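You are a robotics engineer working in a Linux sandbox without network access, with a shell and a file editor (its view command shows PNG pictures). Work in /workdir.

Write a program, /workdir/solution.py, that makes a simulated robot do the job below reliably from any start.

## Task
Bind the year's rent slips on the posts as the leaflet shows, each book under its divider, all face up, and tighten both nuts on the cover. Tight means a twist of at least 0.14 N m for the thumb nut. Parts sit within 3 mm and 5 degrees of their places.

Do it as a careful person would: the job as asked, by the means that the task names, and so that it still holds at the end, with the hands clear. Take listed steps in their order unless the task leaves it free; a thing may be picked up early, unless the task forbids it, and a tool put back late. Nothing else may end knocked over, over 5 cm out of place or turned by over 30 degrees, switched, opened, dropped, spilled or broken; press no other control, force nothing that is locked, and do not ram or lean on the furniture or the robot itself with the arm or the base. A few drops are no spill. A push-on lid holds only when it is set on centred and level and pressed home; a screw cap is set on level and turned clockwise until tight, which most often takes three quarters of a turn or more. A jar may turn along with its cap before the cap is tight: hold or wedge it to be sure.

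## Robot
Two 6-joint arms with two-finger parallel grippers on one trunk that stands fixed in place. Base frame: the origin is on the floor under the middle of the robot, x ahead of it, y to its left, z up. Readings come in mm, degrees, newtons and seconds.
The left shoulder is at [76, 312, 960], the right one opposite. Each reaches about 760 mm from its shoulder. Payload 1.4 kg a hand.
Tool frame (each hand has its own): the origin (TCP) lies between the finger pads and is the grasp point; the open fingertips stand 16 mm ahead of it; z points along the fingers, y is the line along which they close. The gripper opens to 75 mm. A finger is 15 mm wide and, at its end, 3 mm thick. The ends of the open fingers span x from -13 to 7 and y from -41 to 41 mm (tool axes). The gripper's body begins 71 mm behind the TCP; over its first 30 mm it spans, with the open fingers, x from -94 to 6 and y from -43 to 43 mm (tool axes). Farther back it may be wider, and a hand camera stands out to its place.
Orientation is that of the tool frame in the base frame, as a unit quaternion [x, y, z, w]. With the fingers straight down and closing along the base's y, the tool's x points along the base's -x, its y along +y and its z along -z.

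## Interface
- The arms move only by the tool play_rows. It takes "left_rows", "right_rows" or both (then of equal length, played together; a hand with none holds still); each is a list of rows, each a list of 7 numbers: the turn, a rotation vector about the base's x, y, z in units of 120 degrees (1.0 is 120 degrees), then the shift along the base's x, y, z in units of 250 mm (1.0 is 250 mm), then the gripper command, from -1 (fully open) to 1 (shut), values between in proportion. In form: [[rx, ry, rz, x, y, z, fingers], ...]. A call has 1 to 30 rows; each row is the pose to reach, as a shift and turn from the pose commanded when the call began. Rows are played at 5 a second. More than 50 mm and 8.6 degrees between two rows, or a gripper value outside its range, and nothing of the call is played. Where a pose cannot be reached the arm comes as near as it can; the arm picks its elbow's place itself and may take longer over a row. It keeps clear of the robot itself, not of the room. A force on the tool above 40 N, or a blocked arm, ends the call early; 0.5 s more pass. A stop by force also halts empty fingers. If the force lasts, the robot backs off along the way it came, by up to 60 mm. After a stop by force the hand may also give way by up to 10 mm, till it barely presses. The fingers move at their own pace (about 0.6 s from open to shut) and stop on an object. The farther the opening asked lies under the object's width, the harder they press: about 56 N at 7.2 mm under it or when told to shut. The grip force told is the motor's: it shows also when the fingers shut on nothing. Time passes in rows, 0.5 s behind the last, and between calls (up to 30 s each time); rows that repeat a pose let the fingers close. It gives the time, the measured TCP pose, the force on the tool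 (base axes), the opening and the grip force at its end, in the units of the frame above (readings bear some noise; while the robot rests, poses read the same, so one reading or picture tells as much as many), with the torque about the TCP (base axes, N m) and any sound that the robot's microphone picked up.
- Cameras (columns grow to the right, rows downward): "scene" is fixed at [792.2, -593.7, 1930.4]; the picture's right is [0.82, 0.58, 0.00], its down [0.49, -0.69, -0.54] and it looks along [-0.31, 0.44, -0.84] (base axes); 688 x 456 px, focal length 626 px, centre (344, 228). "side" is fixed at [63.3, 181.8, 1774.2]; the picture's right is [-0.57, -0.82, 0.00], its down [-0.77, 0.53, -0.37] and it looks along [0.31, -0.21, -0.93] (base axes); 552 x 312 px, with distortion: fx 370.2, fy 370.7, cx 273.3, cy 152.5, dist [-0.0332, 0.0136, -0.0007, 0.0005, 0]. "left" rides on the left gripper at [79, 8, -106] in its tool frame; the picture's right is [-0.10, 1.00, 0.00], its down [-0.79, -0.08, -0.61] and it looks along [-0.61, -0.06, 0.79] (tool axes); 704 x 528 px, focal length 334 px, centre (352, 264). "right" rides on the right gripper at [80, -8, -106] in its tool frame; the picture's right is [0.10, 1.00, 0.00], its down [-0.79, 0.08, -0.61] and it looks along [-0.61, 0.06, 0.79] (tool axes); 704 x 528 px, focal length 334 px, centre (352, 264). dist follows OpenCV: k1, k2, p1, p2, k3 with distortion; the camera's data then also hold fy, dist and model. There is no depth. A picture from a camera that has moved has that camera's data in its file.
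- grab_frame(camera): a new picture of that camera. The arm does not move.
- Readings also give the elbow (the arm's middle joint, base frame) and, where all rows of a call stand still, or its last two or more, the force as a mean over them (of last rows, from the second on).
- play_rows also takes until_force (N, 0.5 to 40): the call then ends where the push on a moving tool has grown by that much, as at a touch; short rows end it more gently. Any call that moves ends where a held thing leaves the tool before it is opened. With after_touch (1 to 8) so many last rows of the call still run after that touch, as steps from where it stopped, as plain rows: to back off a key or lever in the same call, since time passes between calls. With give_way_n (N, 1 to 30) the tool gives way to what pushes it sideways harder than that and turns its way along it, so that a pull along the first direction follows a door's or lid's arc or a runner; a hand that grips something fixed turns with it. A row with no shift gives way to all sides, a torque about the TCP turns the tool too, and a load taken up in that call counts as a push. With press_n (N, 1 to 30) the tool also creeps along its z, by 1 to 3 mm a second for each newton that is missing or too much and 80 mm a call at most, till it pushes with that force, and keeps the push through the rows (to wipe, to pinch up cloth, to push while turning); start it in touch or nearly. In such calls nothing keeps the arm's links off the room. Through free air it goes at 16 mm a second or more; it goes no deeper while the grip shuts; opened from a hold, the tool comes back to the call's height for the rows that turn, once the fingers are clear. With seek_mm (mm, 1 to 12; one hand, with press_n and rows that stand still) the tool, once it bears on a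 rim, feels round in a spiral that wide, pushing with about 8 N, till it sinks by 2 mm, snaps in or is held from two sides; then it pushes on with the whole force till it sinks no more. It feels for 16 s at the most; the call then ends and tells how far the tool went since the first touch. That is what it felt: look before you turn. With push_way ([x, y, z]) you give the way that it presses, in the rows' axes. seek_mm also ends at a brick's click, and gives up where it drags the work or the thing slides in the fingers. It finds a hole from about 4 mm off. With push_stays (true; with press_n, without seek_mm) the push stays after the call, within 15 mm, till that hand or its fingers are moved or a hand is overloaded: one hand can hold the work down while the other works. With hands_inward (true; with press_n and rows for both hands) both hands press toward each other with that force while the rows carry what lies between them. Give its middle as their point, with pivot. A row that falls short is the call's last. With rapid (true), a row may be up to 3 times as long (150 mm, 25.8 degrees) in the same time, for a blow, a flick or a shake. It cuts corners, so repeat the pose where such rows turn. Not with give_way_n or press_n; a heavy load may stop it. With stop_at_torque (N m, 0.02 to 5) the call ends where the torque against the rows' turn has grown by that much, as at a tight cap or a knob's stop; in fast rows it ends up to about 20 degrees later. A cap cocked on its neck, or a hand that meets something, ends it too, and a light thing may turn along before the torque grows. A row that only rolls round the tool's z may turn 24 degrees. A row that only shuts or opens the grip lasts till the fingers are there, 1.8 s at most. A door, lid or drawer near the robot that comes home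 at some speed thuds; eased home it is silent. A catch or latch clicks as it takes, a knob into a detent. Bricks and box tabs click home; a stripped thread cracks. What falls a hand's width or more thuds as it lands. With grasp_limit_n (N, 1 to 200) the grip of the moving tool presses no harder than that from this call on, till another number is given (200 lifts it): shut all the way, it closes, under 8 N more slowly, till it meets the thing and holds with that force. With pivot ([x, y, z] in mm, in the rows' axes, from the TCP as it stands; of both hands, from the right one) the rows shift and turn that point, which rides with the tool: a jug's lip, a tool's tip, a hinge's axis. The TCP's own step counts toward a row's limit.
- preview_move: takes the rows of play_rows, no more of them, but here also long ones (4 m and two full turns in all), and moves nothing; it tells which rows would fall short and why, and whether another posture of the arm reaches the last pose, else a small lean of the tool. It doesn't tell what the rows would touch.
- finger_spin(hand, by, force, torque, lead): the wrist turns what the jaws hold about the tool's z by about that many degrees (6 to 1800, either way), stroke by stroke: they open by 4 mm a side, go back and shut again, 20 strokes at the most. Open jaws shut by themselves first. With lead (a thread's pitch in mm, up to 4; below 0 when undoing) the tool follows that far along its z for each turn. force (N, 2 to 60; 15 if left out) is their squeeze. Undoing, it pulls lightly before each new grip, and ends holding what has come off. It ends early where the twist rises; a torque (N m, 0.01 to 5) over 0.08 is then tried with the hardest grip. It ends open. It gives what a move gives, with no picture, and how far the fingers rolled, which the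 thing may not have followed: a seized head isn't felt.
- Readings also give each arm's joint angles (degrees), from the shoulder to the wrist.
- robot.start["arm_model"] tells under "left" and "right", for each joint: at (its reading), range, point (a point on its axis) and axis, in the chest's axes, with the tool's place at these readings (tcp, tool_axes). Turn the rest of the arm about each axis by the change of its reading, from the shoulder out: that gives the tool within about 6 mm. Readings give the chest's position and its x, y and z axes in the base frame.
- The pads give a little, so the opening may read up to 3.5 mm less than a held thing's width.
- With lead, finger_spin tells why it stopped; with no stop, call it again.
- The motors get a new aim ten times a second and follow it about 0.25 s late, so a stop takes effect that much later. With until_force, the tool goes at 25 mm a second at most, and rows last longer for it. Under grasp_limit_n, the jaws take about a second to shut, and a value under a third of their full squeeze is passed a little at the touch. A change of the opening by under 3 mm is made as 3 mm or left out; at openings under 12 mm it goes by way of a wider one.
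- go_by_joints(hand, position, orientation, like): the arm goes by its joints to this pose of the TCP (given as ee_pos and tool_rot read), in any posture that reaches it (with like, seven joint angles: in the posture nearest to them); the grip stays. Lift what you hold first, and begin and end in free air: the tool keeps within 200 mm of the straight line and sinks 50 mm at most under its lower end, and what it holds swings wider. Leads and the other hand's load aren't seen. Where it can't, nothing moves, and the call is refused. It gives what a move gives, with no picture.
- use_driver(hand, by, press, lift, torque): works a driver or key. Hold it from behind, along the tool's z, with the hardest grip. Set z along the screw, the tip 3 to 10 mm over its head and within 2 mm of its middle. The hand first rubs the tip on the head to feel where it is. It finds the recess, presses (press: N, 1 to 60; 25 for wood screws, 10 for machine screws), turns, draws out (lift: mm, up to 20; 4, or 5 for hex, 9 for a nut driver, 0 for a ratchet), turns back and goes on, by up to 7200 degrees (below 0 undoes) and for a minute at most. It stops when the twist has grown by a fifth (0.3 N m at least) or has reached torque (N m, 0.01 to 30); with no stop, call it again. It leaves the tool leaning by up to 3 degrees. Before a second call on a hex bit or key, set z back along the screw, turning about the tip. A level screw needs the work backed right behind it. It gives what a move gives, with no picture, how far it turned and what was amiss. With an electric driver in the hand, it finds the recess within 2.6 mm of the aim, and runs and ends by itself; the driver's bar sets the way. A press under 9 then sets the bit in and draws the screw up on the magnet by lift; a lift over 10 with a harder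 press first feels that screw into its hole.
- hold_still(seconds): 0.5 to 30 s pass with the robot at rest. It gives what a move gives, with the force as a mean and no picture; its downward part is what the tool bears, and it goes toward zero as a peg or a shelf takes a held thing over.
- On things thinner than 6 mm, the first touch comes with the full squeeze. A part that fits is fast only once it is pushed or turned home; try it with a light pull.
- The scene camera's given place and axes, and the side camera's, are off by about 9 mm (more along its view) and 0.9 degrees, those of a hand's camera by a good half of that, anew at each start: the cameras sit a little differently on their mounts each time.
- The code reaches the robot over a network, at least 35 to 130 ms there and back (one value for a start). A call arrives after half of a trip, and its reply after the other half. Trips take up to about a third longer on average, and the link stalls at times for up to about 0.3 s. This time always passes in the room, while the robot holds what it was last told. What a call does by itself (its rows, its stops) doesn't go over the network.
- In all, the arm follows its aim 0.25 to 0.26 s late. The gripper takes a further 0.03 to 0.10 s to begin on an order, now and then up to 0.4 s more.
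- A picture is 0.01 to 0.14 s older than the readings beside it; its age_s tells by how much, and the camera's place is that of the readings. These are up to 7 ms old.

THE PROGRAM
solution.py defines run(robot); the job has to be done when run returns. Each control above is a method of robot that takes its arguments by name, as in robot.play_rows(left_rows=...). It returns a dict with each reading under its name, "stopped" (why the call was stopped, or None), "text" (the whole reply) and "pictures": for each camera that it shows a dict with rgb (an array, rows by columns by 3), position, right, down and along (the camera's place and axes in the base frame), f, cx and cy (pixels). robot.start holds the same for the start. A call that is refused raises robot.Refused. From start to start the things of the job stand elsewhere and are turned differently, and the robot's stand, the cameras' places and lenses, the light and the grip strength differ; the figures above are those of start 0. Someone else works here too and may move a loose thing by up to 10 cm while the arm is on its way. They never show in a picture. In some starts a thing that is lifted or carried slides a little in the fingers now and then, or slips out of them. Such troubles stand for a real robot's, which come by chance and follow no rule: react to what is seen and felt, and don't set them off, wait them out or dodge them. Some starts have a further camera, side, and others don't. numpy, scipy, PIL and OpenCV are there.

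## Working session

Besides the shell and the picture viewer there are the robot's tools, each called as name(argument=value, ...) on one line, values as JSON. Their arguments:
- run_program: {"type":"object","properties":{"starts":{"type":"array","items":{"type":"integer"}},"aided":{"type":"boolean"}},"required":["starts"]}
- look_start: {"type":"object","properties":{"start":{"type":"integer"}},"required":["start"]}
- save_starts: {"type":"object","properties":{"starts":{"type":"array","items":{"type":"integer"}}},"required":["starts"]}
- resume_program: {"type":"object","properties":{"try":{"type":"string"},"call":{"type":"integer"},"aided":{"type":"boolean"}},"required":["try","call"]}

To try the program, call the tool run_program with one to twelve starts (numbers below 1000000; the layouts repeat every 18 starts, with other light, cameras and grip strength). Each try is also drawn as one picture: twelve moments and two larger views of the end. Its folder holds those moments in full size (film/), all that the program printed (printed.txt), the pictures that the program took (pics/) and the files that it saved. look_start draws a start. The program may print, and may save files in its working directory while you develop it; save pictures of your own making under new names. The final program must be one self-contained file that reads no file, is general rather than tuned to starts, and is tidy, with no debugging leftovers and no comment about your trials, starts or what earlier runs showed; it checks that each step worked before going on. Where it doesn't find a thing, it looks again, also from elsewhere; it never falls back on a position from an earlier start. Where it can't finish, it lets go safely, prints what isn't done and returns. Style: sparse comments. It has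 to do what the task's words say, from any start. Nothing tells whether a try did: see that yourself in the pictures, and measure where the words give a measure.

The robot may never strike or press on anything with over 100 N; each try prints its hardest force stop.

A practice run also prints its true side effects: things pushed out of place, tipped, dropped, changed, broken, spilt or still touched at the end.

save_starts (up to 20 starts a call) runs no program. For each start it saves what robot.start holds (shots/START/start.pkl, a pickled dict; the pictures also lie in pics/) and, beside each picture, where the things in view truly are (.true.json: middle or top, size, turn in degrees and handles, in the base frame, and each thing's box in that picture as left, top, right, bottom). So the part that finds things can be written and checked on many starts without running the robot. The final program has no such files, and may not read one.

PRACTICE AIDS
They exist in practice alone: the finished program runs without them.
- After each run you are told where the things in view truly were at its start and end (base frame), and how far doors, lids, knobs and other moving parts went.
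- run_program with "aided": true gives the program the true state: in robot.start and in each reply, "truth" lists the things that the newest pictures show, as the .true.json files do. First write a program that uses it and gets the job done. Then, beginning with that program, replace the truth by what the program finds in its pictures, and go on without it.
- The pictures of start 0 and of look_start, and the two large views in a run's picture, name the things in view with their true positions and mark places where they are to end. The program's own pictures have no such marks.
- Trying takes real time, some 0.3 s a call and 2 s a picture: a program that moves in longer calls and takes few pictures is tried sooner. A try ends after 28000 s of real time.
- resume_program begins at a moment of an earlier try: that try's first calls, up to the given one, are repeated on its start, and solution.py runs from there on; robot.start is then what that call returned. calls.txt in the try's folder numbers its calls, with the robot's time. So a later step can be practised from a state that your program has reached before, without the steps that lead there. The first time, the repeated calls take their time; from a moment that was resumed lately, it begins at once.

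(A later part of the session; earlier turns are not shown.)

run_program(starts=[2], aided=true)

```text
start 2: the program ran to its end; ended at 37 s after 32 calls; force stops 0; side effects: none; picture: runs/002_start2/film.png
truly, at the start (base frame, mm): yellow slip book middle [537.0, 275.0, 757.0], turned -88.0 degrees; yellow divider middle [321.0, -200.0, 754.0], turned -91.0 degrees; green slip book middle [321.0, 119.0, 757.0], turned -92.0 degrees; green divider middle [537.0, -200.0, 754.0], turned -88.0 degrees; blue slip book middle [321.0, -39.0, 757.0], turned -89.0 degrees; blue divider middle [429.0, 270.0, 754.0], turned -92.0 degrees; red slip book middle [429.0, -195.0, 757.0], turned -91.0 degrees; red divider middle [321.0, 270.0, 754.0], turned -89.0 degrees; binder cover middle [541.0, 110.0, 755.0], turned -90.0 degrees; thumb nut middle [432.0, -101.0, 751.0], turned 49.0 degrees; thumb nut middle [496.0, -76.0, 751.0], turned 69.0 degrees; post binder middle [437.0, 40.0, 777.0], turned -90.0 degrees; binder work board middle [429.0, 40.0, 741.0], turned -90.0 degrees
truly, at the end (base frame, mm): yellow slip book middle [537.0, 275.0, 757.0], turned -88.0 degrees; yellow divider middle [321.0, -200.0, 754.0], turned -91.0 degrees; green slip book middle [321.0, 119.0, 757.0], turned -92.0 degrees; green divider middle [537.0, -200.0, 754.0], turned -88.0 degrees; blue slip book middle [321.0, -39.0, 757.0], turned -89.0 degrees; blue divider middle [429.0, 270.0, 754.0], turned -92.0 degrees; red slip book middle [429.0, -195.0, 757.0], turned -91.0 degrees; red divider middle [321.0, 270.0, 754.0], turned -89.0 degrees; binder cover middle [541.0, 110.0, 755.0], turned -90.0 degrees; thumb nut middle [432.0, -101.0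, 751.0], turned 49.0 degrees; thumb nut middle [496.0, -76.0, 751.0], turned 69.0 degrees; post binder middle [437.0, 40.0, 777.0], turned -90.0 degrees; binder work board middle [429.0, 40.0, 741.0], turned -90.0 degrees; rent binder leaflet middle [735.0, -59.0, 863.0], turned -90.0 degrees
green slip book', 'centre': [321.0, 119.0, 757.0], 'size': [126.0, 54.0, 8.0], 'yaw': -92.0, 'tilt': 0, 'foot_top_z': [753.0, 761.0]}, {'name': 'green divider', 'centre': [537.0, -200.0, 754.0], 'size': [136.0, 54.0, 3.0], 'yaw': -88.0, 'tilt': 0, 'foot_top_z': [753.0, 756.0]}, {'name': 'blue slip book', 'centre': [321.0, -39.0, 757.0], 'size': [126.0, 54.0, 8.0], 'yaw': -89.0, 'tilt': 0, 'foot_top_z': [753.0, 761.0]}, {'name': 'blue divider', 'centre': [429.0, 270.0, 754.0], 'size': [136.0, 54.0, 3.0], 'yaw': -92.0, 'tilt': 0, 'foot_top_z': [753.0, 756.0]}, {'name': 'red slip book', 'centre': [429.0, -195.0, 757.0], 'size': [126.0, 54.0, 8.0], 'yaw': -91.0, 'tilt': 0, 'foot_top_z': [753.0, 761.0]}, {'name': 'red divider', 'centre': [321.0, 270.0, 754.0], 'size': [136.0, 54.0, 3.0], 'yaw': -89.0, 'tilt': 0, 'foot_top_z': [753.0, 756.0]}, {'name': 'binder cover', 'centre': [541.0, 110.0, 755.0], 'size': [126.0, 54.0, 5.0], 'yaw': -90.0, 'tilt': 0, 'foot_top_z': [753.0, 758.0]}, {'name': 'thumb nut', 'centre': [432.0, -101.0, 751.0], 'size': [22.0, 22.0, 12.0], 'yaw': 49.0, 'tilt': 0, 'foot_top_z': [745.0, 757.0]}, {'name': 'thumb nut', 'centre': [496.0, -76.0, 751.0], 'size': [22.0, 22.0, 12.0], 'yaw': 69.0, 'tilt': 0, 'foot_top_z': [745.0, 757.0]}, {'name': 'post binder', 'centre': [437.0, 40.0, 777.0], 'size': [130.0, 58.0, 65.0], 'yaw': -90.0, 'tilt': 0, 'foot_top_z': [745.0, 810.0]}, {'name': 'binder work board', 'centre': [429.0, 40.0, 741.0], 'size': [660.0, 320.0, 23.0], 'yaw':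 -90.0, 'tilt': 0, 'foot_top_z': [730.0, 753.0]}, {'name': 'rent binder leaflet', 'centre': [735.0, -59.0, 863.0], 'size': [420.0, 193.0, 265.0], 'yaw': -90.0, 'tilt': 0, 'foot_top_z': [730.0, 995.0]}], 'pictures': {}}
time: 37.2
left_ee_pos: [301.1, 400.5, 892.1]
left_tool_rot: [0.006, 0.994, -0.001, 0.107]
left_wrist_force: [2.9, 1.2, -0.4]
left_mean force: [2.63, 0.62, 0.36]
left_torque: [-0.01, -0.02, -0.03]
left_finger_gap: 75.0
left_gripper_force: 0.1
left_joint angles: [-22.0, -0.7, 0.0, 124.8, 44.5, 85.3, -22.2]
left_elbow: [75.8, 306.0, 1223.9]
right_ee_pos: [434.9, -99.3, 797.6]
right_tool_rot: [-0.002, 1.0, 0.006, 0.005]
right_wrist_force: [0.3, 0.1, 1.7]
right_mean force: [0.32, -0.15, 1.19]
right_torque: [0.03, 0.03, 0.06]
right_finger_gap: 37.9
right_gripper_force: 0.1
right_joint angles: [25.5, 50.9, 0.0, 73.4, 54.9, 89.6, 25.3]
right_elbow: [263.0, -203.1, 1127.0]
chest position: [-0.0, 0.2, 960.0]
chest axes: [[1.0, 0.0, 0.0], [0.0, 1.0, 0.0], [0.0, 0.0, 1.0]]
```

```bash
cd /workdir; ls -R runs | head -70; cut -c1-420 runs/002_start2/printed.txt | head -90; head -8 runs/002_start2/calls.txt | cut -c1-200
```

```text
runs:
002_start2

runs/002_start2:
calls.txt
film
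film.png
log.pkl
pics
printed.txt
solution.py

runs/002_start2/film:
00_0s.png
01_6s.png
02_6s.png
03_12s.png
04_18s.png
05_18s.png
06_23s.png
07_23s.png
08_30s.png
09_36s.png
10_36s.png
11_37s.png

runs/002_start2/pics:
000_left.json
000_left.png
000_right.json
000_right.png
000_scene.json
000_scene.png
000_side.json
000_side.png
002_left.json
002_left.png
004_left.json
004_left.png
007_left.json
007_left.png
009_left.json
009_left.png
011_left.json
011_left.png
015_left.json
015_left.png
018_left.json
018_left.png
020_left.json
020_left.png
022_left.json
022_left.png
025_left.json
025_left.png
029_right.json
029_right.png
031_right.json
031_right.png
033_right.json
033_right.png
036_right.json
036_right.png
/workdir/runs/002_start2 ['.link', 'solution.py', 'printed.txt', 'pics'] True ['Refused', 'start']
[{'name': 'yellow slip book', 'centre': [537.0, 275.0, 757.0], 'size': [126.0, 54.0, 8.0], 'yaw': -88.0, 'tilt': 0, 'foot_top_z': [753.0, 761.0]}, {'name': 'yellow divider', 'centre': [321.0, -200.0, 754.0], 'size': [136.0, 54.0, 3.0], 'yaw': -91.0, 'tilt': 0, 'foot_top_z': [753.0, 756.0]}, {'name': 'green slip book', 'centre': [321.0, 119.0, 757.0], 'size': [126.0, 54.0, 8.0], 'yaw': -92.0, 'tilt': 0, 'foot_top_z': 
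move left [400. 150. 900.] err [-2.7  1.5  2.8] [-0.1  0.4  0.3] [25.9, 32.5, 0.0, 80.3, 67.4, 89.8, -18.7] [-3.4, 1.4, 0.1] None [] 2.4 2.0
time: 2.4
left_ee_pos: [397.3, 151.5, 902.8]
left_tool_rot: [0.38, 0.925, -0.002, -0.003]
left_wrist_force: [-3.4, 1.4, 0.1]
left_mean force: [-3.25, 1.66, -0.58]
left_torque: [0.0, 0.0, 0.06]
left_finger_gap: 75.0
left_gripper_force: 0.0
left_joint angles: [25.9, 32.5, 0.0, 80.3, 67.4, 89.8, -18.7]
left_elbow: [205.9, 229.0, 1183.1]
right_ee_pos: [274.9, -446.1, 959.1]
right_tool_rot: [0.002, 1.0, 0.0, -0.002]
right_wrist_force: [-0.2, 0.2, -0.3]
right_mean force: [-0.13, 0.1, 0.2]
right_torque: [0.0, 0.0, -0.01]
right_finger_gap: 75.0
right_gripper_force: 0.0
right_joint angles: [-29.4, 5.8, 0.0, 103.3, 71.1, 90.1, -29.2]
right_elbow: [101.1, -323.1, 1222.9]
left joints allow a turn about the tool's z of: [100.0, -140.0]
chest position: [-0.0, 0.2, 960.0]
chest axes: [[1.0, 0.0, 0.0], [0.0, 1.0, 0.0], [0.0, 0.0, 1.0]]
dict_keys(['stopped', 'text', 'time', 'left_ee_pos', 'left_tool_rot', 'left_wrist_force', 'left_mean force', 'left_torque', 'left_finger_gap', 'left_gripper_force', 'left_joint angles', 'left_elbow', 'right_ee_pos', 'right_tool_rot', 'right_wrist_force', 'right_mean force', 'right_torque', 'right_finger_gap', 'right_gripper_force', 'right_joint angles', 'right_elbow', "left joints allow a turn about the tool's z of",
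snap ['left'] ['stopped', 'text', 'taken', 'truth', 'pictures'] 1.1
taken
move left [437.  40. 880.] err [0.8 1.3 4.5] [-0.5 -0.3  0.6] [38.6, 52.7, 0.0, 49.9, 76.9, 89.8, -50.8] [-5.7, 3.8, -1.9] None [] 4.8 2.0
snap ['left'] ['stopped', 'text', 'taken', 'truth', 'pictures'] 0.9
move left [445.  40. 835.] err [ 1.2 -2.1  8.4] [-0.5 -0.5  0.3] [38.3, 56.0, 0.0, 53.1, 70.2, 89.8, -51.3] [-0.5, -0.3, 1.5] None [] 6.2 1.2
snap ['left'] ['stopped', 'text', 'taken', 'truth', 'pictures'] 1.1
move left [445.   0. 835.] err [-2.   1.2 -6.1] [ 1.1  0.4 -0.3] [38.1, 52.6, 0.0, 61.7, 57.4, 78.9, -51.3] [2.5, -2.0, -0.4] None [] 7.9 1.4
snap ['left'] ['stopped', 'text', 'taken', 'truth', 'pictures'] 0.7
move left [445.   0. 850.] err [ 0.7  0.2 -8.2] [-13.2  -0.6  -0.4] [42.3, 71.0, 0.0, 24.9, 84.8, 91.8, -48.0] [-3.6, 3.6, 0.2] None [] 9.3 1.2
snap ['left'] ['stopped', 'text', 'taken', 'truth', 'pictures'] 0.8
move left [400. 100. 880.] err [-2.5  2.7 -9.9] [-7.8 -8.4 -0.8] [30.9, 28.5, 0.0, 93.2, 47.0, 87.6, -14.6] [3.2, -2.1, 0.2] None [] 11.7 2.0
move left [400.  40. 830.] err [ 0.4  3.6 -3. ] [  0.1 -12.7  -0.2] [33.3, 51.1, 0.0, 66.6, 64.3, 88.8, 33.1] [-4.7, 2.5, 1.1] None [] 14.1 2.2
snap ['left'] ['stopped', 'text', 'taken', 'truth', 'pictures'] 0.9
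move left [321. 119. 830.] err [-3.   3.8 -8.8] [-11.4   0.3   0.6] [35.8, 18.6, 0.0, 119.9, 34.9, 80.6, -53.1] [3.2, -2.0, -0.8] None [] 17.7 3.0
snap ['left'] ['stopped', 'text', 'taken', 'truth', 'pictures'] 1.2
move left [321. 119. 790.] err [ 0.5  1.2 -2.6] [-12.2  -0.8   0.3] [35.9, 23.1, 0.0, 123.1, 25.8, 80.6, -53.1] [0.6, -1.4, 1.6] None [] 19.2 1.1
snap ['left'] ['stopped', 'text', 'taken', 'truth', 'pictures'] 0.8
move left [429. 270. 830.] err [-2.1  2.3 -5.1] [-11.8  -0.8   0.2] [5.8, 27.9, 0.0, 105.0, 45.1, 78.4, -83.8] [-3.0, 0.5, 0.5] None [] 21.7 2.0
snap ['left'] ['stopped', 'text', 'taken', 'truth', 'pictures'] 0.9
move left [429. 270. 790.] err [ 0.9  1.8 -1.2] [-11.8  -0.9   0.2] [5.8, 32.6, 0.0, 107.1, 38.2, 78.4, -83.8] [0.5, -0.4, 2.0] None [] 23.1 1.1
snap ['left'] ['stopped', 'text', 'taken', 'truth', 'pictures'] 1.0
move left [300. 400. 900.] err [ 1.1  0.5 -7.9] [ -0.1 -12.3  -0.7] [-22.0, -0.7, 0.0, 124.8, 44.5, 85.3, -22.2] [2.5, 0.8, -0.3] None [] 26.7 3.0
move right [ 432. -101.  880.] err [-0.8 -0.2  2.9] [ 0.6 -0.3  0.1] [25.5, 45.1, 0.0, 63.9, 70.4, 89.6, 25.3] [-5.3, -3.0, 0.3] None [] 30.3 2.9
snap ['right'] ['stopped', 'text', 'taken', 'truth', 'pictures'] 1.1
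move right [ 432. -101.  790.] err [2.9 1.6 8. ] [ 0.7 -0.6  0.1] [25.5, 50.8, 0.0, 73.4, 55.0, 89.6, 25.3] [0.9, 0.1, 0.7] None [] 32.1 1.5
snap ['right'] ['stopped', 'text', 'taken', 'truth', 'pictures'] 0.8
move right [ 432. -101.  790.] err [2.9 1.7 7.6] [ 0.7 -0.6  0.2] [25.5, 50.9, 0.0, 73.4, 54.9, 89.6, 25.3] [0.3, -0.2, 0.7] None [] 34.0 1.5
snap ['right'] ['stopped', 'text', 'taken', 'truth', 'pictures'] 0.7
move right [ 432. -101.  790.] err [2.9 1.7 7.6] [ 0.7 -0.6  0.2] [25.5, 50.9, 0.0, 73.4, 54.9, 89.6, 25.3] [-0.3, -0.1, 1.1] None [] 35.6 1.3
snap ['right'] ['stopped', 'text', 'taken', 'truth', 'pictures'] 1.0
{'stopped': None, 'text': "right hand would fall short: row 1 (row 1: the arm can't take that pose from this posture; short by 224.0 mm and 0.0 degrees; no clear posture reaches the last pose from here)", 'right hand would fall short': "row 1 (row 1: the arm can't take that pose from this posture; short by 224.0 mm and 0.0 degrees; no clear posture reaches the last pose from here)", 'truth': [{'name': 'yellow slip bo
time: 37.2
left_ee_pos: [301.1, 400.5, 892.1]
left_tool_rot: [0.006, 0.994, -0.001, 0.107]
left_wrist_force: [2.9, 1.2, -0.4]
left_mean force: [2.63, 0.62, 0.36]
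left_torque: [-0.01, -0.02, -0.03]
left_finger_gap: 75.0
left_gripper_force: 0.1
left_joint angles: [-22.0, -0.7, 0.0, 124.8, 44.5, 85.3, -22.2]
left_elbow: [75.8, 306.0, 1223.9]
right_ee_pos: [434.9, -99.3, 797.6]
right_tool_rot: [-0.002, 1.0, 0.006, 0.005]
right_wrist_force: [0.3, 0.1, 1.7]
right_mean force: [0.32, -0.15, 1.19]
right_torque: [0.03, 0.03, 0.06]
right_finger_gap: 37.9
right_gripper_force: 0.1
right_joint angles: [25.5, 50.9, 0.0, 73.4, 54.9, 89.6, 25.3]
right_elbow: [263.0, -203.1, 1127.0]
chest position: [-0.0, 0.2, 960.0]
chest axes: [[1.0, 0.0, 0.0], [0.0, 1.0, 0.0], [0.0, 0.0, 1.0]]
1 2.4 s play_rows
2 2.4 s grab_frame
3 4.8 s play_rows
4 4.9 s grab_frame
5 6.2 s play_rows
6 6.3 s grab_frame
7 7.9 s play_rows
8 7.9 s grab_frame
```

```bash
cd /workdir; cat > dev/mont.py <<'EOF'
import sys,cv2,numpy as np
def mont(files,out,cols=2,scale=1.0,crop=None):
    ims=[]
    for f in files:
        a=cv2.imread(f) if isinstance(f,str) else f
        if crop: a=a[crop[1]:crop[3],crop[0]:crop[2]]
        a=cv2.resize(a,None,fx=scale,fy=scale,interpolation=cv2.INTER_CUBIC if scale>1 else cv2.INTER_AREA)
        if isinstance(f,str): cv2.putText(a,f.split('/')[-1][:-4],(3,12),0,.45,(255,0,255),1)
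        ims.append(a)
    H=max(a.shape[0] for a in ims);W=max(a.shape[1] for a in ims)
    ims=[np.pad(a,((0,H-a.shape[0]),(0,W-a.shape[1]),(0,0))) for a in ims]
    while len(ims)%cols: ims.append(ims[0]*0)
    cv2.imwrite(out,np.vstack([np.hstack(ims[i:i+cols]) for i in range(0,len(ims),cols)]))
if __name__=='__main__':
    import glob
    run=glob.glob('/workdir/runs/%s*'%sys.argv[1])[0]
    fs=[sorted(glob.glob(f'{run}/pics/{int(n):03d}_*.png'))[0] for n in sys.argv[2].split(',')]
    cols=int(sys.argv[3]) if len(sys.argv)>3 else 2
    sc=float(sys.argv[4]) if len(sys.argv)>4 else 1
    crop=[int(x) for x in sys.argv[5].split(',')] if len(sys.argv)>5 else None
    mont(fs,'/workdir/pics/a.png',cols,sc,crop)
EOF
python3 dev/mont.py 002 4,7,9,15,20,25; cp pics/a.png pics/b.png; python3 dev/mont.py 002 29,31,33,36
```

```text
(no output)
```

View /workdir/pics/b.png

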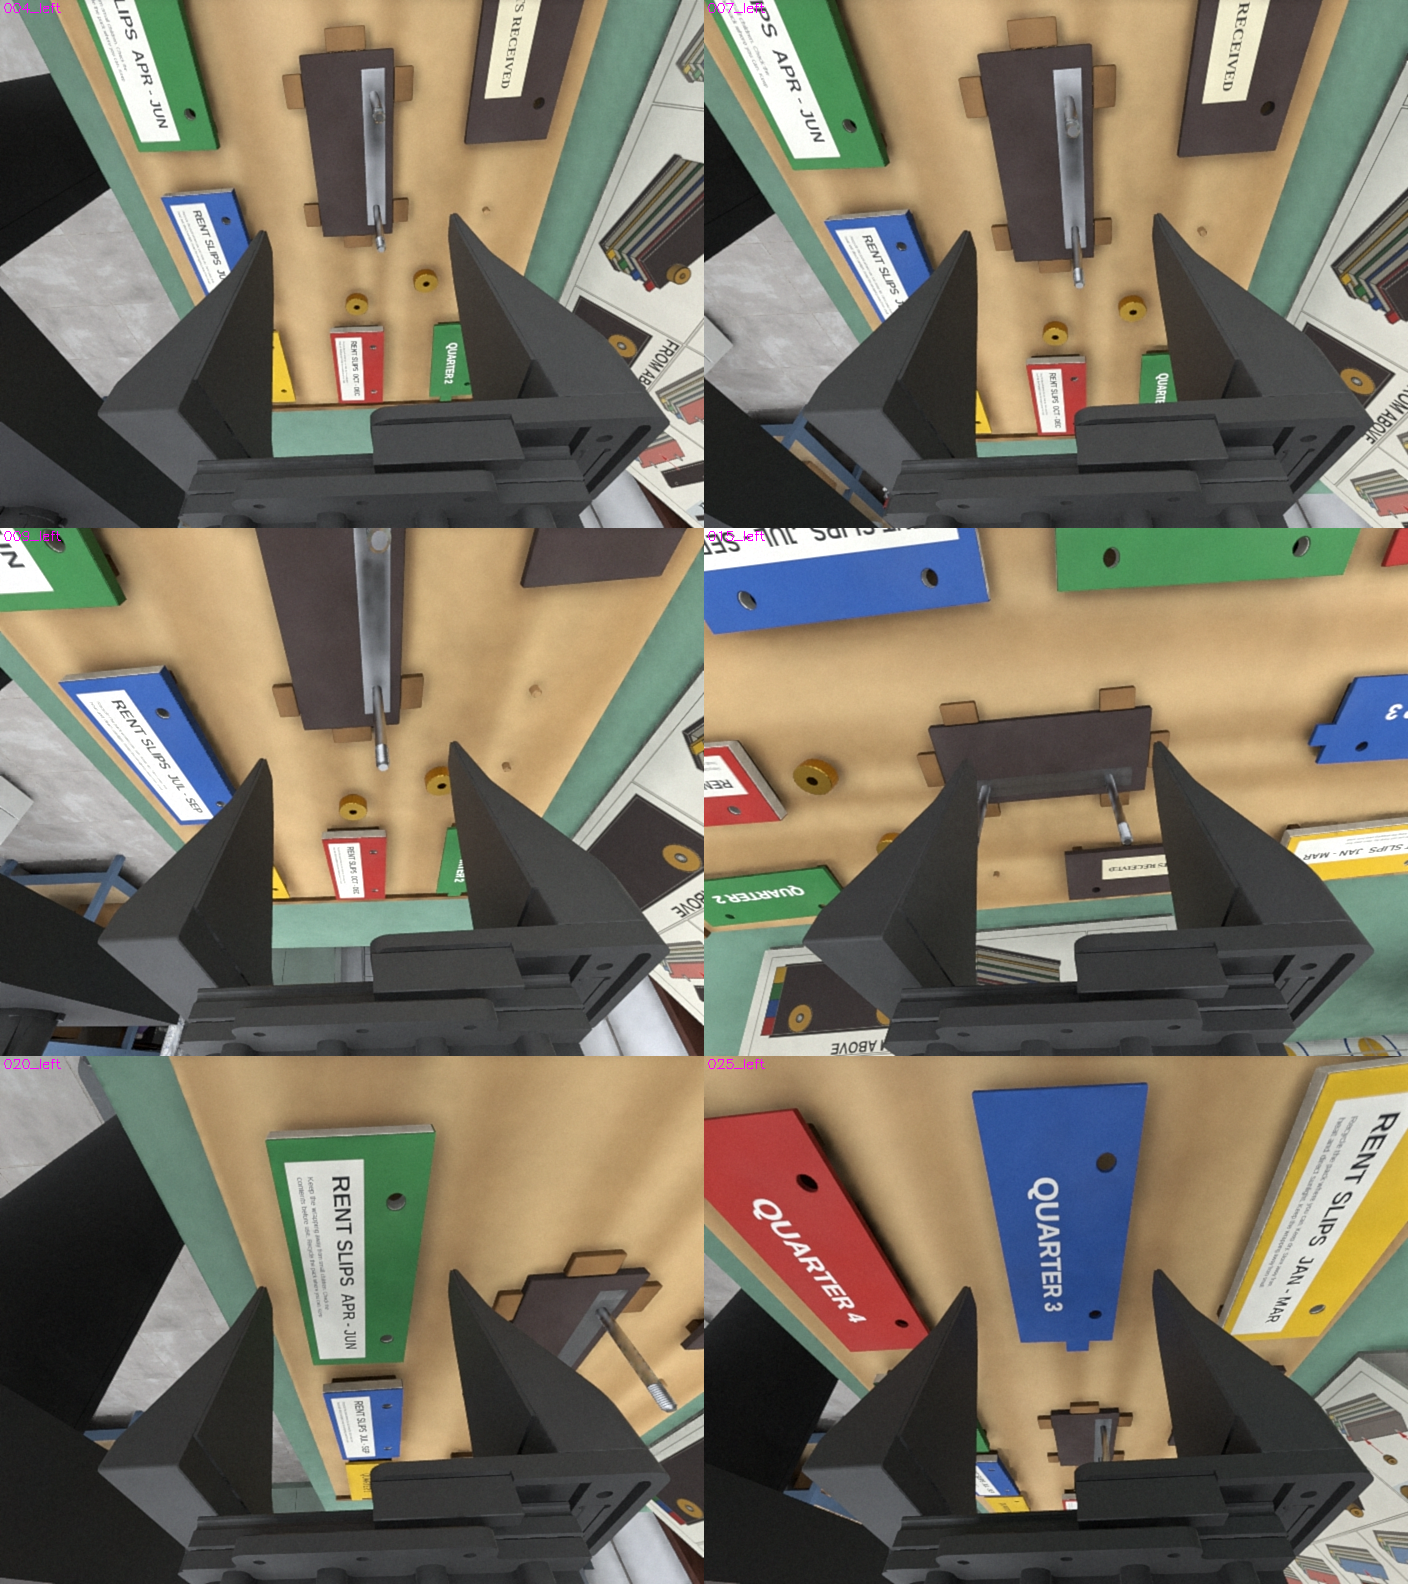

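View /workdir/pics/a.png

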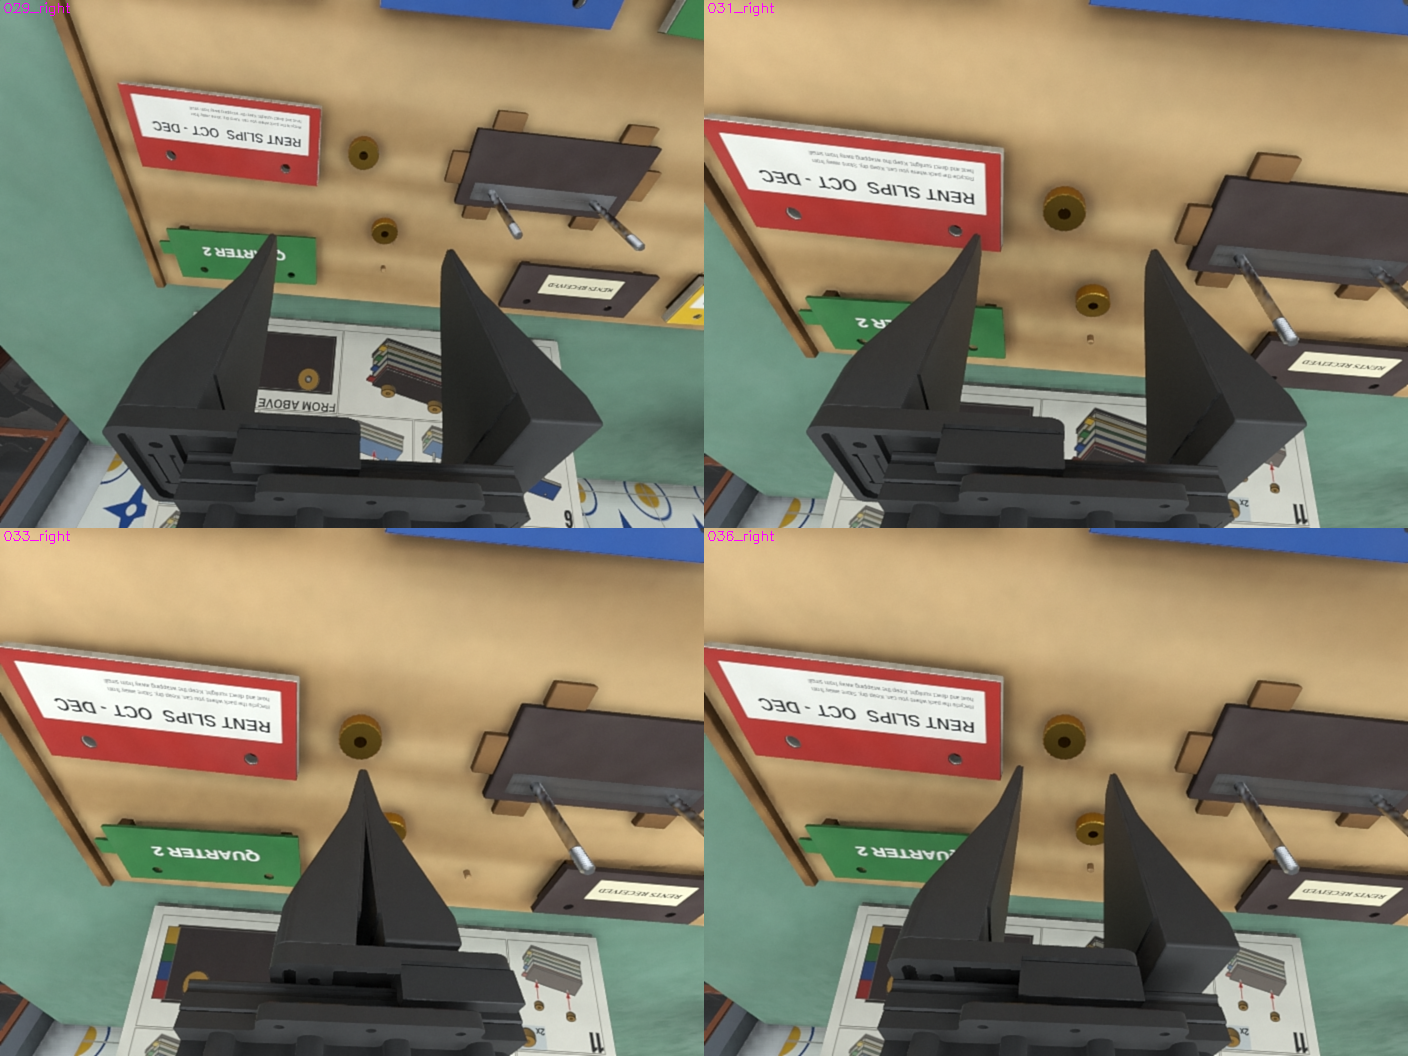

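```bash
cd /workdir; python3 -c "
import sys;sys.path.insert(0,'dev')
from mont import *
P='runs/002_start2/pics/'
def c(n,x,y,w=110,h=110): return cv2.resize(cv2.imread(P+n+'.png')[y:y+h,x:x+w],(440,440),interpolation=cv2.INTER_CUBIC)
mont([c('020_left',590,270),c('020_left',345,55),c('020_left',550,180),c('007_left',300,5,150,150),c('025_left',350,15),c('009_left',325,150),c('031_right',310,170),c('031_right',335,260),c('031_right',500,245)],'pics/a.png',3)
"
```

```text
(no output)
```

View /workdir/pics/a.png

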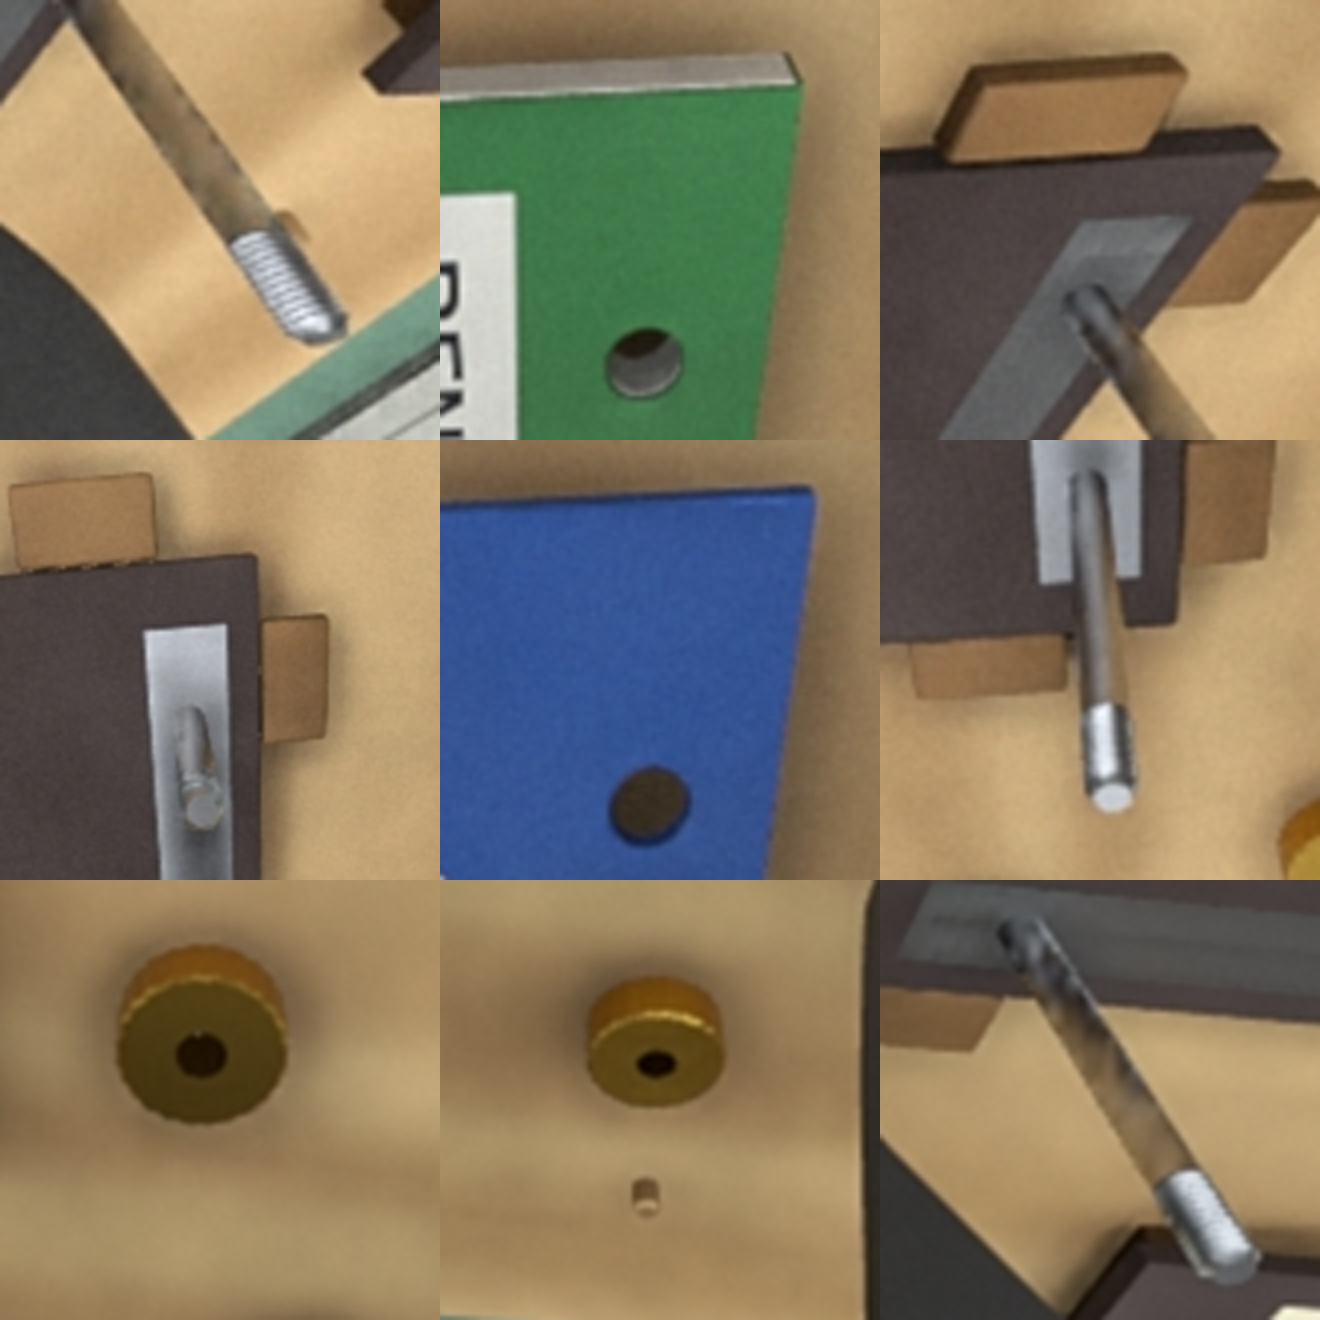

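save_starts(starts=[18,19,20,21,22,23,24,25,26,27,28,29,30,31,32,33,34,35,41,44])

```text
shots/18: start.pkl, pics/000_scene.true.json, pics/000_right.true.json, pics/000_left.true.json, pics/000_side.true.json
shots/19: start.pkl, pics/000_scene.true.json, pics/000_right.true.json, pics/000_left.true.json, pics/000_side.true.json
shots/20: start.pkl, pics/000_scene.true.json, pics/000_right.true.json, pics/000_left.true.json, pics/000_side.true.json
shots/21: start.pkl, pics/000_scene.true.json, pics/000_right.true.json, pics/000_left.true.json, pics/000_side.true.json
shots/22: start.pkl, pics/000_scene.true.json, pics/000_right.true.json, pics/000_left.true.json, pics/000_side.true.json
shots/23: start.pkl, pics/000_scene.true.json, pics/000_right.true.json, pics/000_left.true.json, pics/000_side.true.json
shots/24: start.pkl, pics/000_scene.true.json, pics/000_right.true.json, pics/000_left.true.json, pics/000_side.true.json
shots/25: start.pkl, pics/000_scene.true.json, pics/000_right.true.json, pics/000_left.true.json, pics/000_side.true.json
shots/26: start.pkl, pics/000_scene.true.json, pics/000_right.true.json, pics/000_left.true.json, pics/000_side.true.json
shots/27: start.pkl, pics/000_scene.true.json, pics/000_right.true.json, pics/000_left.true.json, pics/000_side.true.json
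shots/28: start.pkl, pics/000_scene.true.json, pics/000_right.true.json, pics/000_left.true.json, pics/000_side.true.json
shots/29: start.pkl, pics/000_scene.true.json, pics/000_right.true.json, pics/000_left.true.json, pics/000_side.true.json
shots/30: start.pkl, pics/000_scene.true.json, pics/000_right.true.json, pics/000_left.true.json, pics/000_side.true.json
shots/31: start.pkl, pics/000_scene.true.json, pics/000_right.true.json, pics/000_left.true.json, pics/000_side.true.json
shots/32: start.pkl, pics/000_scene.true.json, pics/000_right.true.json, pics/000_left.true.json, pics/000_side.true.json
shots/33: start.pkl, pics/000_scene.true.json, pics/000_right.true.json, pics/000_left.true.json, pics/000_side.true.json
shots/34: start.pkl, pics/000_scene.true.json, pics/000_right.true.json, pics/000_left.true.json, pics/000_side.true.json
shots/35: start.pkl, pics/000_scene.true.json, pics/000_right.true.json, pics/000_left.true.json, pics/000_side.true.json
shots/41: start.pkl, pics/000_scene.true.json, pics/000_right.true.json, pics/000_left.true.json, pics/000_side.true.json
shots/44: start.pkl, pics/000_scene.true.json, pics/000_right.true.json, pics/000_left.true.json, pics/000_side.true.json
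```

```bash
cd /workdir; python3 -c "
import json,pickle
for i in list(range(18,36))+[41,44]:
    t=json.load(open(f'shots/{i}/pics/000_scene.true.json'))
    s=pickle.load(open(f'shots/{i}/start.pkl','rb'))
    p=s['pictures']
    print(i,i%18, s['left_ee_pos'],[k for k in ('scene','side') if k in p], p['scene']['position'], p['left']['f'],p['right']['f'],'dist' in p['left'],'dist' in p['scene'],'; '.join(f\"{[int(c) for c in o['centre']]} {o['tilt']}\" for o in t['things'] if 'nut' in o['name'] or 'cover' in o['name']))
"
python3 - <<'EOF'
import pickle,numpy as np
from scipy.spatial.transform import Rotation as Rot
np.set_printoptions(precision=4,suppress=True)
for i in (0,1,2,20):
    s=pickle.load(open(f'/workdir/shots/{i}/start.pkl','rb'))
    for h in('left','right'):
        c=s['pictures'][h];R=Rot.from_quat(s[h+'_tool_rot']).as_matrix()
        print(h,R.T@(c['position']-s[h+'_ee_pos']),(R.T@np.c_[c['right'],c['down'],c['along']]).T.ravel())
# canonical zero-pose model
for i in (0,1,2,3,5,9):
  s=pickle.load(open(f'/workdir/shots/{i}/start.pkl','rb'))
  for h in('left','right'):
    m=s['arm_model'][h]; P=np.array(m['point']);A=np.array(m['axis']);t=np.array(m['tcp']);T=np.array(m['tool_axes']).T
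    for j in range(6,-1,-1):
        if j==2: continue
        r=Rot.from_rotvec(-A[j]/np.linalg.norm(A[j])*m['at'][j],degrees=True).as_matrix()
        P[j+1:]=(P[j+1:]-P[j])@r.T+P[j];A[j+1:]=A[j+1:]@r.T;t=r@(t-P[j])+P[j];T=r@T
    if h=='left' or i==0: print(h,P[[0,1,3,4,5,6]].round(1).tolist(),t.round(1))
    if i==0: print(A.round(3).tolist(),T.round(3).tolist())
EOF
```

```text
18 0 [286.5, 170.8, 1027.0] ['scene', 'side'] [ 163.2 -909.5 1630.9] 334.0 334.0 False False [541, 110, 755] 0; [571, -93, 751] 0; [391, -60, 751] 0
19 1 [253.7, 472.6, 1010.8] ['scene', 'side'] [ 287.3  547.1 1688.7] 334.0 334.0 False False [641, 110, 755] 0; [593, -102, 751] 0; [508, -100, 751] 0
20 2 [354.2, 172.9, 961.0] ['scene', 'side'] [ 848.4 -625.5 1427.9] 334.0 334.0 False False [541, 110, 755] 0; [432, -101, 751] 0; [496, -76, 751] 0
21 3 [296.3, 413.0, 981.3] ['scene', 'side'] [ 122.7  542.4 1613.1] 334.0 334.0 False False [591, -40, 755] 0; [597, -194, 751] 0; [555, -229, 751] 0
22 4 [304.2, 133.7, 960.9] ['scene', 'side'] [ 833.  -681.6 1453.6] 334.0 334.0 False False [591, 60, 755] 0; [429, -57, 751] 0; [505, -111, 751] 0
23 5 [322.4, 90.1, 961.0] ['scene', 'side'] [ 845.5   41.2 1593.5] 334.0 334.0 False False [541, 10, 755] 0; [242, -62, 736] 180; [455, -156, 751] 0
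24 6 [282.3, 435.7, 1008.4] ['scene', 'side'] [ 690.1 1023.1 1615.8] 334.0 334.0 False False [541, 10, 755] 0; [377, -112, 751] 0; [560, -121, 751] 0
25 7 [271.3, 41.5, 962.1] ['scene', 'side'] [ 930.6 -556.9 1357.1] 334.0 334.0 False False [541, -40, 755] 0; [382, -225, 751] 0; [444, -223, 751] 0
26 8 [285.2, 432.2, 1008.2] ['scene', 'side'] [ 658.3 -570.6 1534.4] 334.0 334.0 False False [591, 10, 755] 0; [309, 20, 739] 41; [435, -193, 751] 0
27 9 [274.2, -1.2, 962.8] ['scene', 'side'] [ 883.1  -21.8 1581.6] 334.0 334.0 False False [541, -90, 755] 0; [409, -263, 751] 0; [557, -183, 751] 0
28 10 [267.9, 458.6, 996.8] ['scene', 'side'] [ 294.   619.3 1614.3] 334.0 334.0 False False [591, 60, 755] 0; [496, -141, 751] 0; [589, -100, 751] 0
29 11 [295.3, 404.7, 959.4] ['scene', 'side'] [ 540.8  619.2 1551.2] 334.0 334.0 False False [541, -40, 755] 0; [552, -211, 751] 0; [458, -227, 751] 0
30 12 [306.2, 385.7, 958.3] ['scene', 'side'] [ 568.9  663.  1484.3] 334.0 334.0 False False [541, -90, 755] 0; [573, -194, 751] 0; [381, -181, 751] 0
31 13 [295.2, 156.1, 1015.2] ['scene', 'side'] [ 694.   642.6 1921. ] 334.0 334.0 False False [541, 110, 755] 0; [494, -53, 751] 0; [562, -44, 751] 0
32 14 [309.2, 124.4, 961.4] ['scene', 'side'] [ 266.9  745.5 1320.5] 334.0 334.0 False False [591, 110, 755] 0; [628, 8, 751] 0; [547, -63, 751] 0
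33 15 [271.7, -17.0, 962.9] ['scene', 'side'] [ 252.3 -888.2 1333.2] 334.0 334.0 False False [541, -90, 755] 0; [535, -302, 751] 0; [443, -266, 751] 0
34 16 [262.8, 69.7, 985.6] ['scene', 'side'] [ 194.6 -774.  1356.4] 334.0 334.0 False False [541, 10, 755] 0; [403, -197, 751] 0; [492, -188, 751] 0
35 17 [336.0, 209.5, 960.7] ['scene', 'side'] [    2.3 -1138.2  1917.8] 334.0 334.0 False False [541, 110, 755] 0; [259, -97, 740] 53; [541, -97, 751] 0
41 5 [266.7, 53.5, 962.1] ['scene', 'side'] [  234.9 -1000.9  1617.8] 334.0 334.0 False False [541, 10, 755] 0; [242, -62, 736] 180; [455, -156, 751] 0
44 8 [284.8, 433.6, 959.1] ['scene', 'side'] [ 723.7 -400.5 1638.1] 334.0 334.0 False False [591, 10, 755] 0; [309, 20, 739] 41; [435, -193, 751] 0
left [  80.0611    7.4736 -106.6092] [-0.0972  0.9952  0.0018 -0.7868 -0.0758 -0.6126 -0.6096 -0.0609  0.7904]
right [  80.6814   -7.0814 -106.2622] [ 0.0974  0.9952  0.0022 -0.7869  0.0784 -0.6121 -0.6093  0.0579  0.7908]
left [  80.2133    7.4468 -106.6028] [-0.0971  0.9952 -0.0011 -0.7862 -0.0773 -0.6132 -0.6104 -0.0587  0.79  ]
right [  80.2729   -7.343  -106.0739] [ 0.0976  0.9953 -0.0012 -0.7868  0.0765 -0.6123 -0.6094  0.0607  0.7905]
left [  79.6892    7.6859 -106.9851] [-0.0968  0.9952  0.002  -0.7889 -0.0755 -0.6099 -0.6069 -0.0607  0.7925]
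right [  80.7979   -6.8224 -105.9776] [ 0.0971  0.9953  0.0001 -0.788   0.0769 -0.611  -0.608   0.0592  0.7917]
left [  79.8182    7.1152 -106.6379] [-0.0973  0.9952 -0.0001 -0.787  -0.077  -0.6121 -0.6093 -0.0597  0.7908]
right [  80.4257   -6.9207 -106.2464] [ 0.0977  0.9953  0.0014 -0.787   0.0782 -0.612  -0.6091  0.0588  0.7908]
left [[60.0, 300.0, -40.9], [80.0, 300.0, -0.0], [80.0, 300.0, 264.0], [20.0, 299.9, 509.0], [-19.6, 300.0, 583.0], [20.0, 264.7, 583.0]] [ 63.9 133.7 583.1]
[[0.0, 0.0, -1.0], [-0.0, 1.0, 0.0], [0.0, 0.0, 0.0], [-0.0, 1.0, 0.0], [-0.0, 1.0, 0.0], [-1.0, -0.0, -0.0], [-0.0, 1.0, 0.0]] [[1.0, -0.0, 0.0], [0.0, -0.0, -1.0], [0.0, 1.0, -0.0]]
right [[60.0, -300.0, -40.9], [80.0, -300.0, 0.0], [80.0, -300.0, 264.0], [20.1, -300.0, 509.0], [-19.4, -300.1, 583.0], [20.1, -264.8, 582.9]] [  64.1 -133.8  582.9]
[[0.0, 0.0, 1.0], [-0.0, 1.0, 0.0], [0.0, 0.0, 0.0], [-0.0, 1.0, -0.0], [-0.0, 1.0, -0.0], [1.0, 0.0, 0.0], [-0.0, 1.0, -0.0]] [[1.0, 0.0, -0.0], [0.0, -0.0, 1.0], [0.0, -1.0, -0.0]]
left [[60.0, 300.0, -40.9], [80.0, 300.0, 0.0], [80.0, 300.0, 264.0], [20.0, 299.9, 508.9], [-19.5, 300.0, 582.8], [20.0, 264.6, 582.9]] [ 64.  133.6 582.8]
left [[60.0, 300.0, -40.9], [80.0, 300.0, 0.0], [80.0, 300.0, 264.0], [20.0, 300.0, 509.0], [-19.5, 300.0, 583.0], [20.0, 264.7, 583.0]] [ 64.  133.8 583. ]
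left [[60.0, 300.0, -40.9], [80.0, 300.0, 0.0], [80.0, 300.0, 263.9], [19.9, 300.0, 509.0], [-19.6, 300.0, 582.9], [19.9, 264.7, 583.0]] [ 63.9 133.7 582.9]
left [[60.0, 300.0, -40.9], [80.0, 299.9, -0.0], [79.9, 300.0, 264.0], [19.9, 300.0, 509.0], [-19.6, 300.0, 583.1], [19.9, 264.7, 583.1]] [ 64.  133.7 583. ]
left [[60.0, 300.0, -40.9], [80.0, 300.0, 0.0], [80.0, 300.0, 264.0], [19.9, 300.0, 509.0], [-19.6, 300.0, 583.0], [19.9, 264.7, 583.1]] [ 63.9 133.7 583. ]
```

```bash
cd /workdir; cat > dev/cls0.py <<'EOF'
import cv2,numpy as np,glob,pickle
np.set_printoptions(precision=2,suppress=True,linewidth=200)
rows={}
for d in sorted(glob.glob('shots/*'),key=lambda s:int(s[6:])):
    s=pickle.load(open(d+'/start.pkl','rb'))
    import json
    T=json.load(open(d+'/pics/000_scene.true.json'))['things']
    cov=[t for t in T if 'cover' in t['name']][0]['centre']; b=np.array(cov)-[112,70,10]
    for cam in('scene','side'):
        c=s['pictures'][cam]; im=c['rgb']; hsv=cv2.cvtColor(im.astype('f4')/255,cv2.COLOR_RGB2HSV)
        R=np.c_[c['right'],c['down'],c['along']]
        def at(P,r=1):
            q=(np.array(P)-c['position'])@R; u,v=int(q[0]/q[2]*c['f']+c['cx']),int(q[1]/q[2]*c['f']+c['cy'])
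            if 8<u<im.shape[1]-8 and 8<v<im.shape[0]-8: return hsv[v-r:v+r+1,u-r:u+r+1].reshape(-1,3)
        for t in T:
            if 'divider' in t['name'] or 'binder'==t['name'][-6:]:
                a=at(t['centre'],3)
                if a is not None: rows.setdefault(t['name'],[]).append(a[np.argsort(a[:,1])[-12]] if 'div' in t['name'] else a[np.argsort(a[:,2])[10]])
        for n,o in(('wood',[0,125,0]),('wood',[100,-60,0]),('table',[0,400,-15]),('table',[100,-400,-15])):
            a=at(b+o)
            if a is not None: rows.setdefault(n,[]).append(np.median(a,0))
for k,v in rows.items():
    v=np.array(v); v[:,0]=(v[:,0]+60)%360-60
    print(k,len(v)); print(np.percentile(v,[0,5,15,50,85,95,100],axis=0).T)
EOF
python3 dev/cls0.py
```

```text
yellow divider 76
[[30.   42.43 43.74 45.47 48.01 50.61 56.45]
 [ 0.14  0.69  0.72  0.75  0.79  0.82  0.91]
 [ 0.17  0.58  0.66  0.83  0.96  1.    1.  ]]
green divider 76
[[ 31.76 110.83 117.27 124.38 129.65 132.83 135.83]
 [  0.26   0.33   0.41   0.45   0.48   0.5    0.53]
 [  0.4    0.44   0.45   0.52   0.62   0.66   0.73]]
blue divider 76
[[-10.   155.   218.78 220.09 221.48 221.8  222.35]
 [  0.04   0.31   0.53   0.6    0.64   0.67   0.7 ]
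 [  0.15   0.47   0.53   0.61   0.73   0.8    0.85]]
red divider 76
[[-24.     1.02   1.86   3.2    4.5    6.45 240.  ]
 [  0.04   0.43   0.61   0.69   0.71   0.73   0.75]
 [  0.19   0.56   0.6    0.68   0.79   0.85   0.91]]
wood 152
[[ 29.63  31.65  32.44  33.98  36.73  38.79 223.64]
 [  0.03   0.37   0.39   0.44   0.47   0.49   0.53]
 [  0.16   0.59   0.66   0.73   0.86   0.92   1.  ]]
table 122
[[  9.57  45.74 114.06 135.   148.22 154.47 223.94]
 [  0.09   0.16   0.17   0.2    0.23   0.28   0.47]
 [  0.16   0.46   0.51   0.6    0.69   0.75   0.84]]
post binder 68
[[-10.91   0.    12.    20.    32.97  38.52 240.  ]
 [  0.02   0.08   0.14   0.22   0.41   0.52   0.64]
 [  0.18   0.21   0.23   0.29   0.45   0.51   0.76]]
```

```bash
cd /workdir; cat > dev/geo.py <<'EOF'
import time

import cv2
import numpy as np
from scipy.spatial.transform import Rotation as Rot

UP = np.array([0., 0., 1.])


def rot(v):
    return Rot.from_rotvec(np.asarray(v, float), degrees=True).as_matrix()


def rotvec(R):
    return Rot.from_matrix(R).as_rotvec(degrees=True)


def rz(a):
    return rot([0, 0, a])


def unit(v):
    return v / np.linalg.norm(v, axis=-1, keepdims=True)


def norm(v):
    return float(np.linalg.norm(v))


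def wrap(a, period=360.):
    return (a + period / 2) % period - period / 2


def angle(a, b):
    return float(np.degrees(np.arccos(np.clip(unit(a) @ unit(b), -1, 1))))


class Pose:
    """A rigid motion; millimetres and degrees throughout."""

    def __init__(self, p=(0, 0, 0), R=None):
        self.p = np.array(p, float)
        self.R = np.eye(3) if R is None else np.array(R, float)

    def __matmul__(self, o):
        return Pose(self.p + self.R @ o.p, self.R @ o.R)

    def __call__(self, pts):
        return np.asarray(pts, float) @ self.R.T + self.p

    @property
    def inv(self):
        return Pose(-self.R.T @ self.p, self.R.T)

    @property
    def yaw(self):
        return float(np.degrees(np.arctan2(self.R[1, 0] - self.R[0, 1], self.R[0, 0] + self.R[1, 1])))

    @property
    def tilt(self):
        return angle(self.R[:, 2], UP)

    def shifted(self, d):
        return Pose(self.p + d, self.R)

    def turned(self, v, about=None):
        c = self.p if about is None else np.asarray(about, float)
        R = rot(v)
        return Pose(c + R @ (self.p - c), R @ self.R)

    def toward(self, o, s):
        return Pose(self.p + s * (o.p - self.p), rot(s * rotvec(o.R @ self.R.T)) @ self.R)

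    def gap(self, o):
        return norm(o.p - self.p), norm(rotvec(o.R @ self.R.T))
EOF
cat > dev/t1.py <<'EOF'
import sys,json,glob,pickle; sys.path.insert(0,'/workdir/dev')
from geo import *
from mont import mont
np.set_printoptions(precision=3,suppress=True,linewidth=200)
# colour of things in hand pictures after balancing on the wood
WOOD=np.array([205,165,112.])
def balance(rgb):
    im=rgb.astype('f4'); hsv=cv2.cvtColor(im[::3,::3]/255,cv2.COLOR_RGB2HSV)
    m=(hsv[...,0]>26)&(hsv[...,0]<41)&(hsv[...,1]>.3)&(hsv[...,1]<.57)&(hsv[...,2]>.4)
    w=np.median(im[::3,::3][m],0)
    return im*(WOOD/w).astype('f4'),w
def classes(im):
    hsv=cv2.cvtColor(im/255,cv2.COLOR_RGB2HSV); H,S,V=cv2.split(hsv); H=(H+60)%360-60
    return dict(yellow=(H>39)&(H<60)&(S>.55)&(V>.5),green=(H>95)&(H<160)&(S>.36)&(V>.15),blue=(H>205)&(H<235)&(S>.35)&(V>.2),red=(H>-15)&(H<14)&(S>.45)&(V>.25),
       dark=(H>-60)&(H<18)&(S>.08)&(S<.36)&(V<.5),wood=(H>24)&(H<39)&(S>.3)&(S<.6)&(V>.45))
COL=dict(wood=(90,140,190),yellow=(0,255,255),green=(0,200,0),blue=(255,0,0),red=(0,0,255),dark=(200,0,200))
ims=[]
for f in sys.argv[1:]:
    rgb=cv2.imread(f)[...,::-1]; im,w=balance(rgb); print(f,w)
    o=np.zeros_like(rgb)
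    for k,m in sorted(classes(im).items(),key=lambda t:t[0]!='wood'): o[m]=COL[k]
    ims+=[np.hstack([np.clip(im,0,255).astype('u1')[...,::-1],o])]
mont(ims,'/workdir/pics/a.png',2,.55)
EOF
python3 dev/t1.py shots/5/pics/000_left.png shots/8/pics/000_right.png shots/17/pics/000_left.png shots/9/pics/000_left.png shots/25/pics/000_left.png shots/33/pics/000_left.png  runs/002_start2/pics/007_left.png runs/002_start2/pics/031_right.png shots/13/pics/000_scene.png shots/11/pics/000_scene.png
```

```text
shots/5/pics/000_left.png [196. 160. 109.]
shots/8/pics/000_right.png [204. 163. 117.]
shots/17/pics/000_left.png [175. 135.  89.]
shots/9/pics/000_left.png [163. 125.  83.]
shots/25/pics/000_left.png [180. 134.  89.]
shots/33/pics/000_left.png [198. 157. 107.]
runs/002_start2/pics/007_left.png [188. 157. 113.]
runs/002_start2/pics/031_right.png [183. 154. 111.]
shots/13/pics/000_scene.png [175. 135.  87.]
shots/11/pics/000_scene.png [209. 170. 126.]
```

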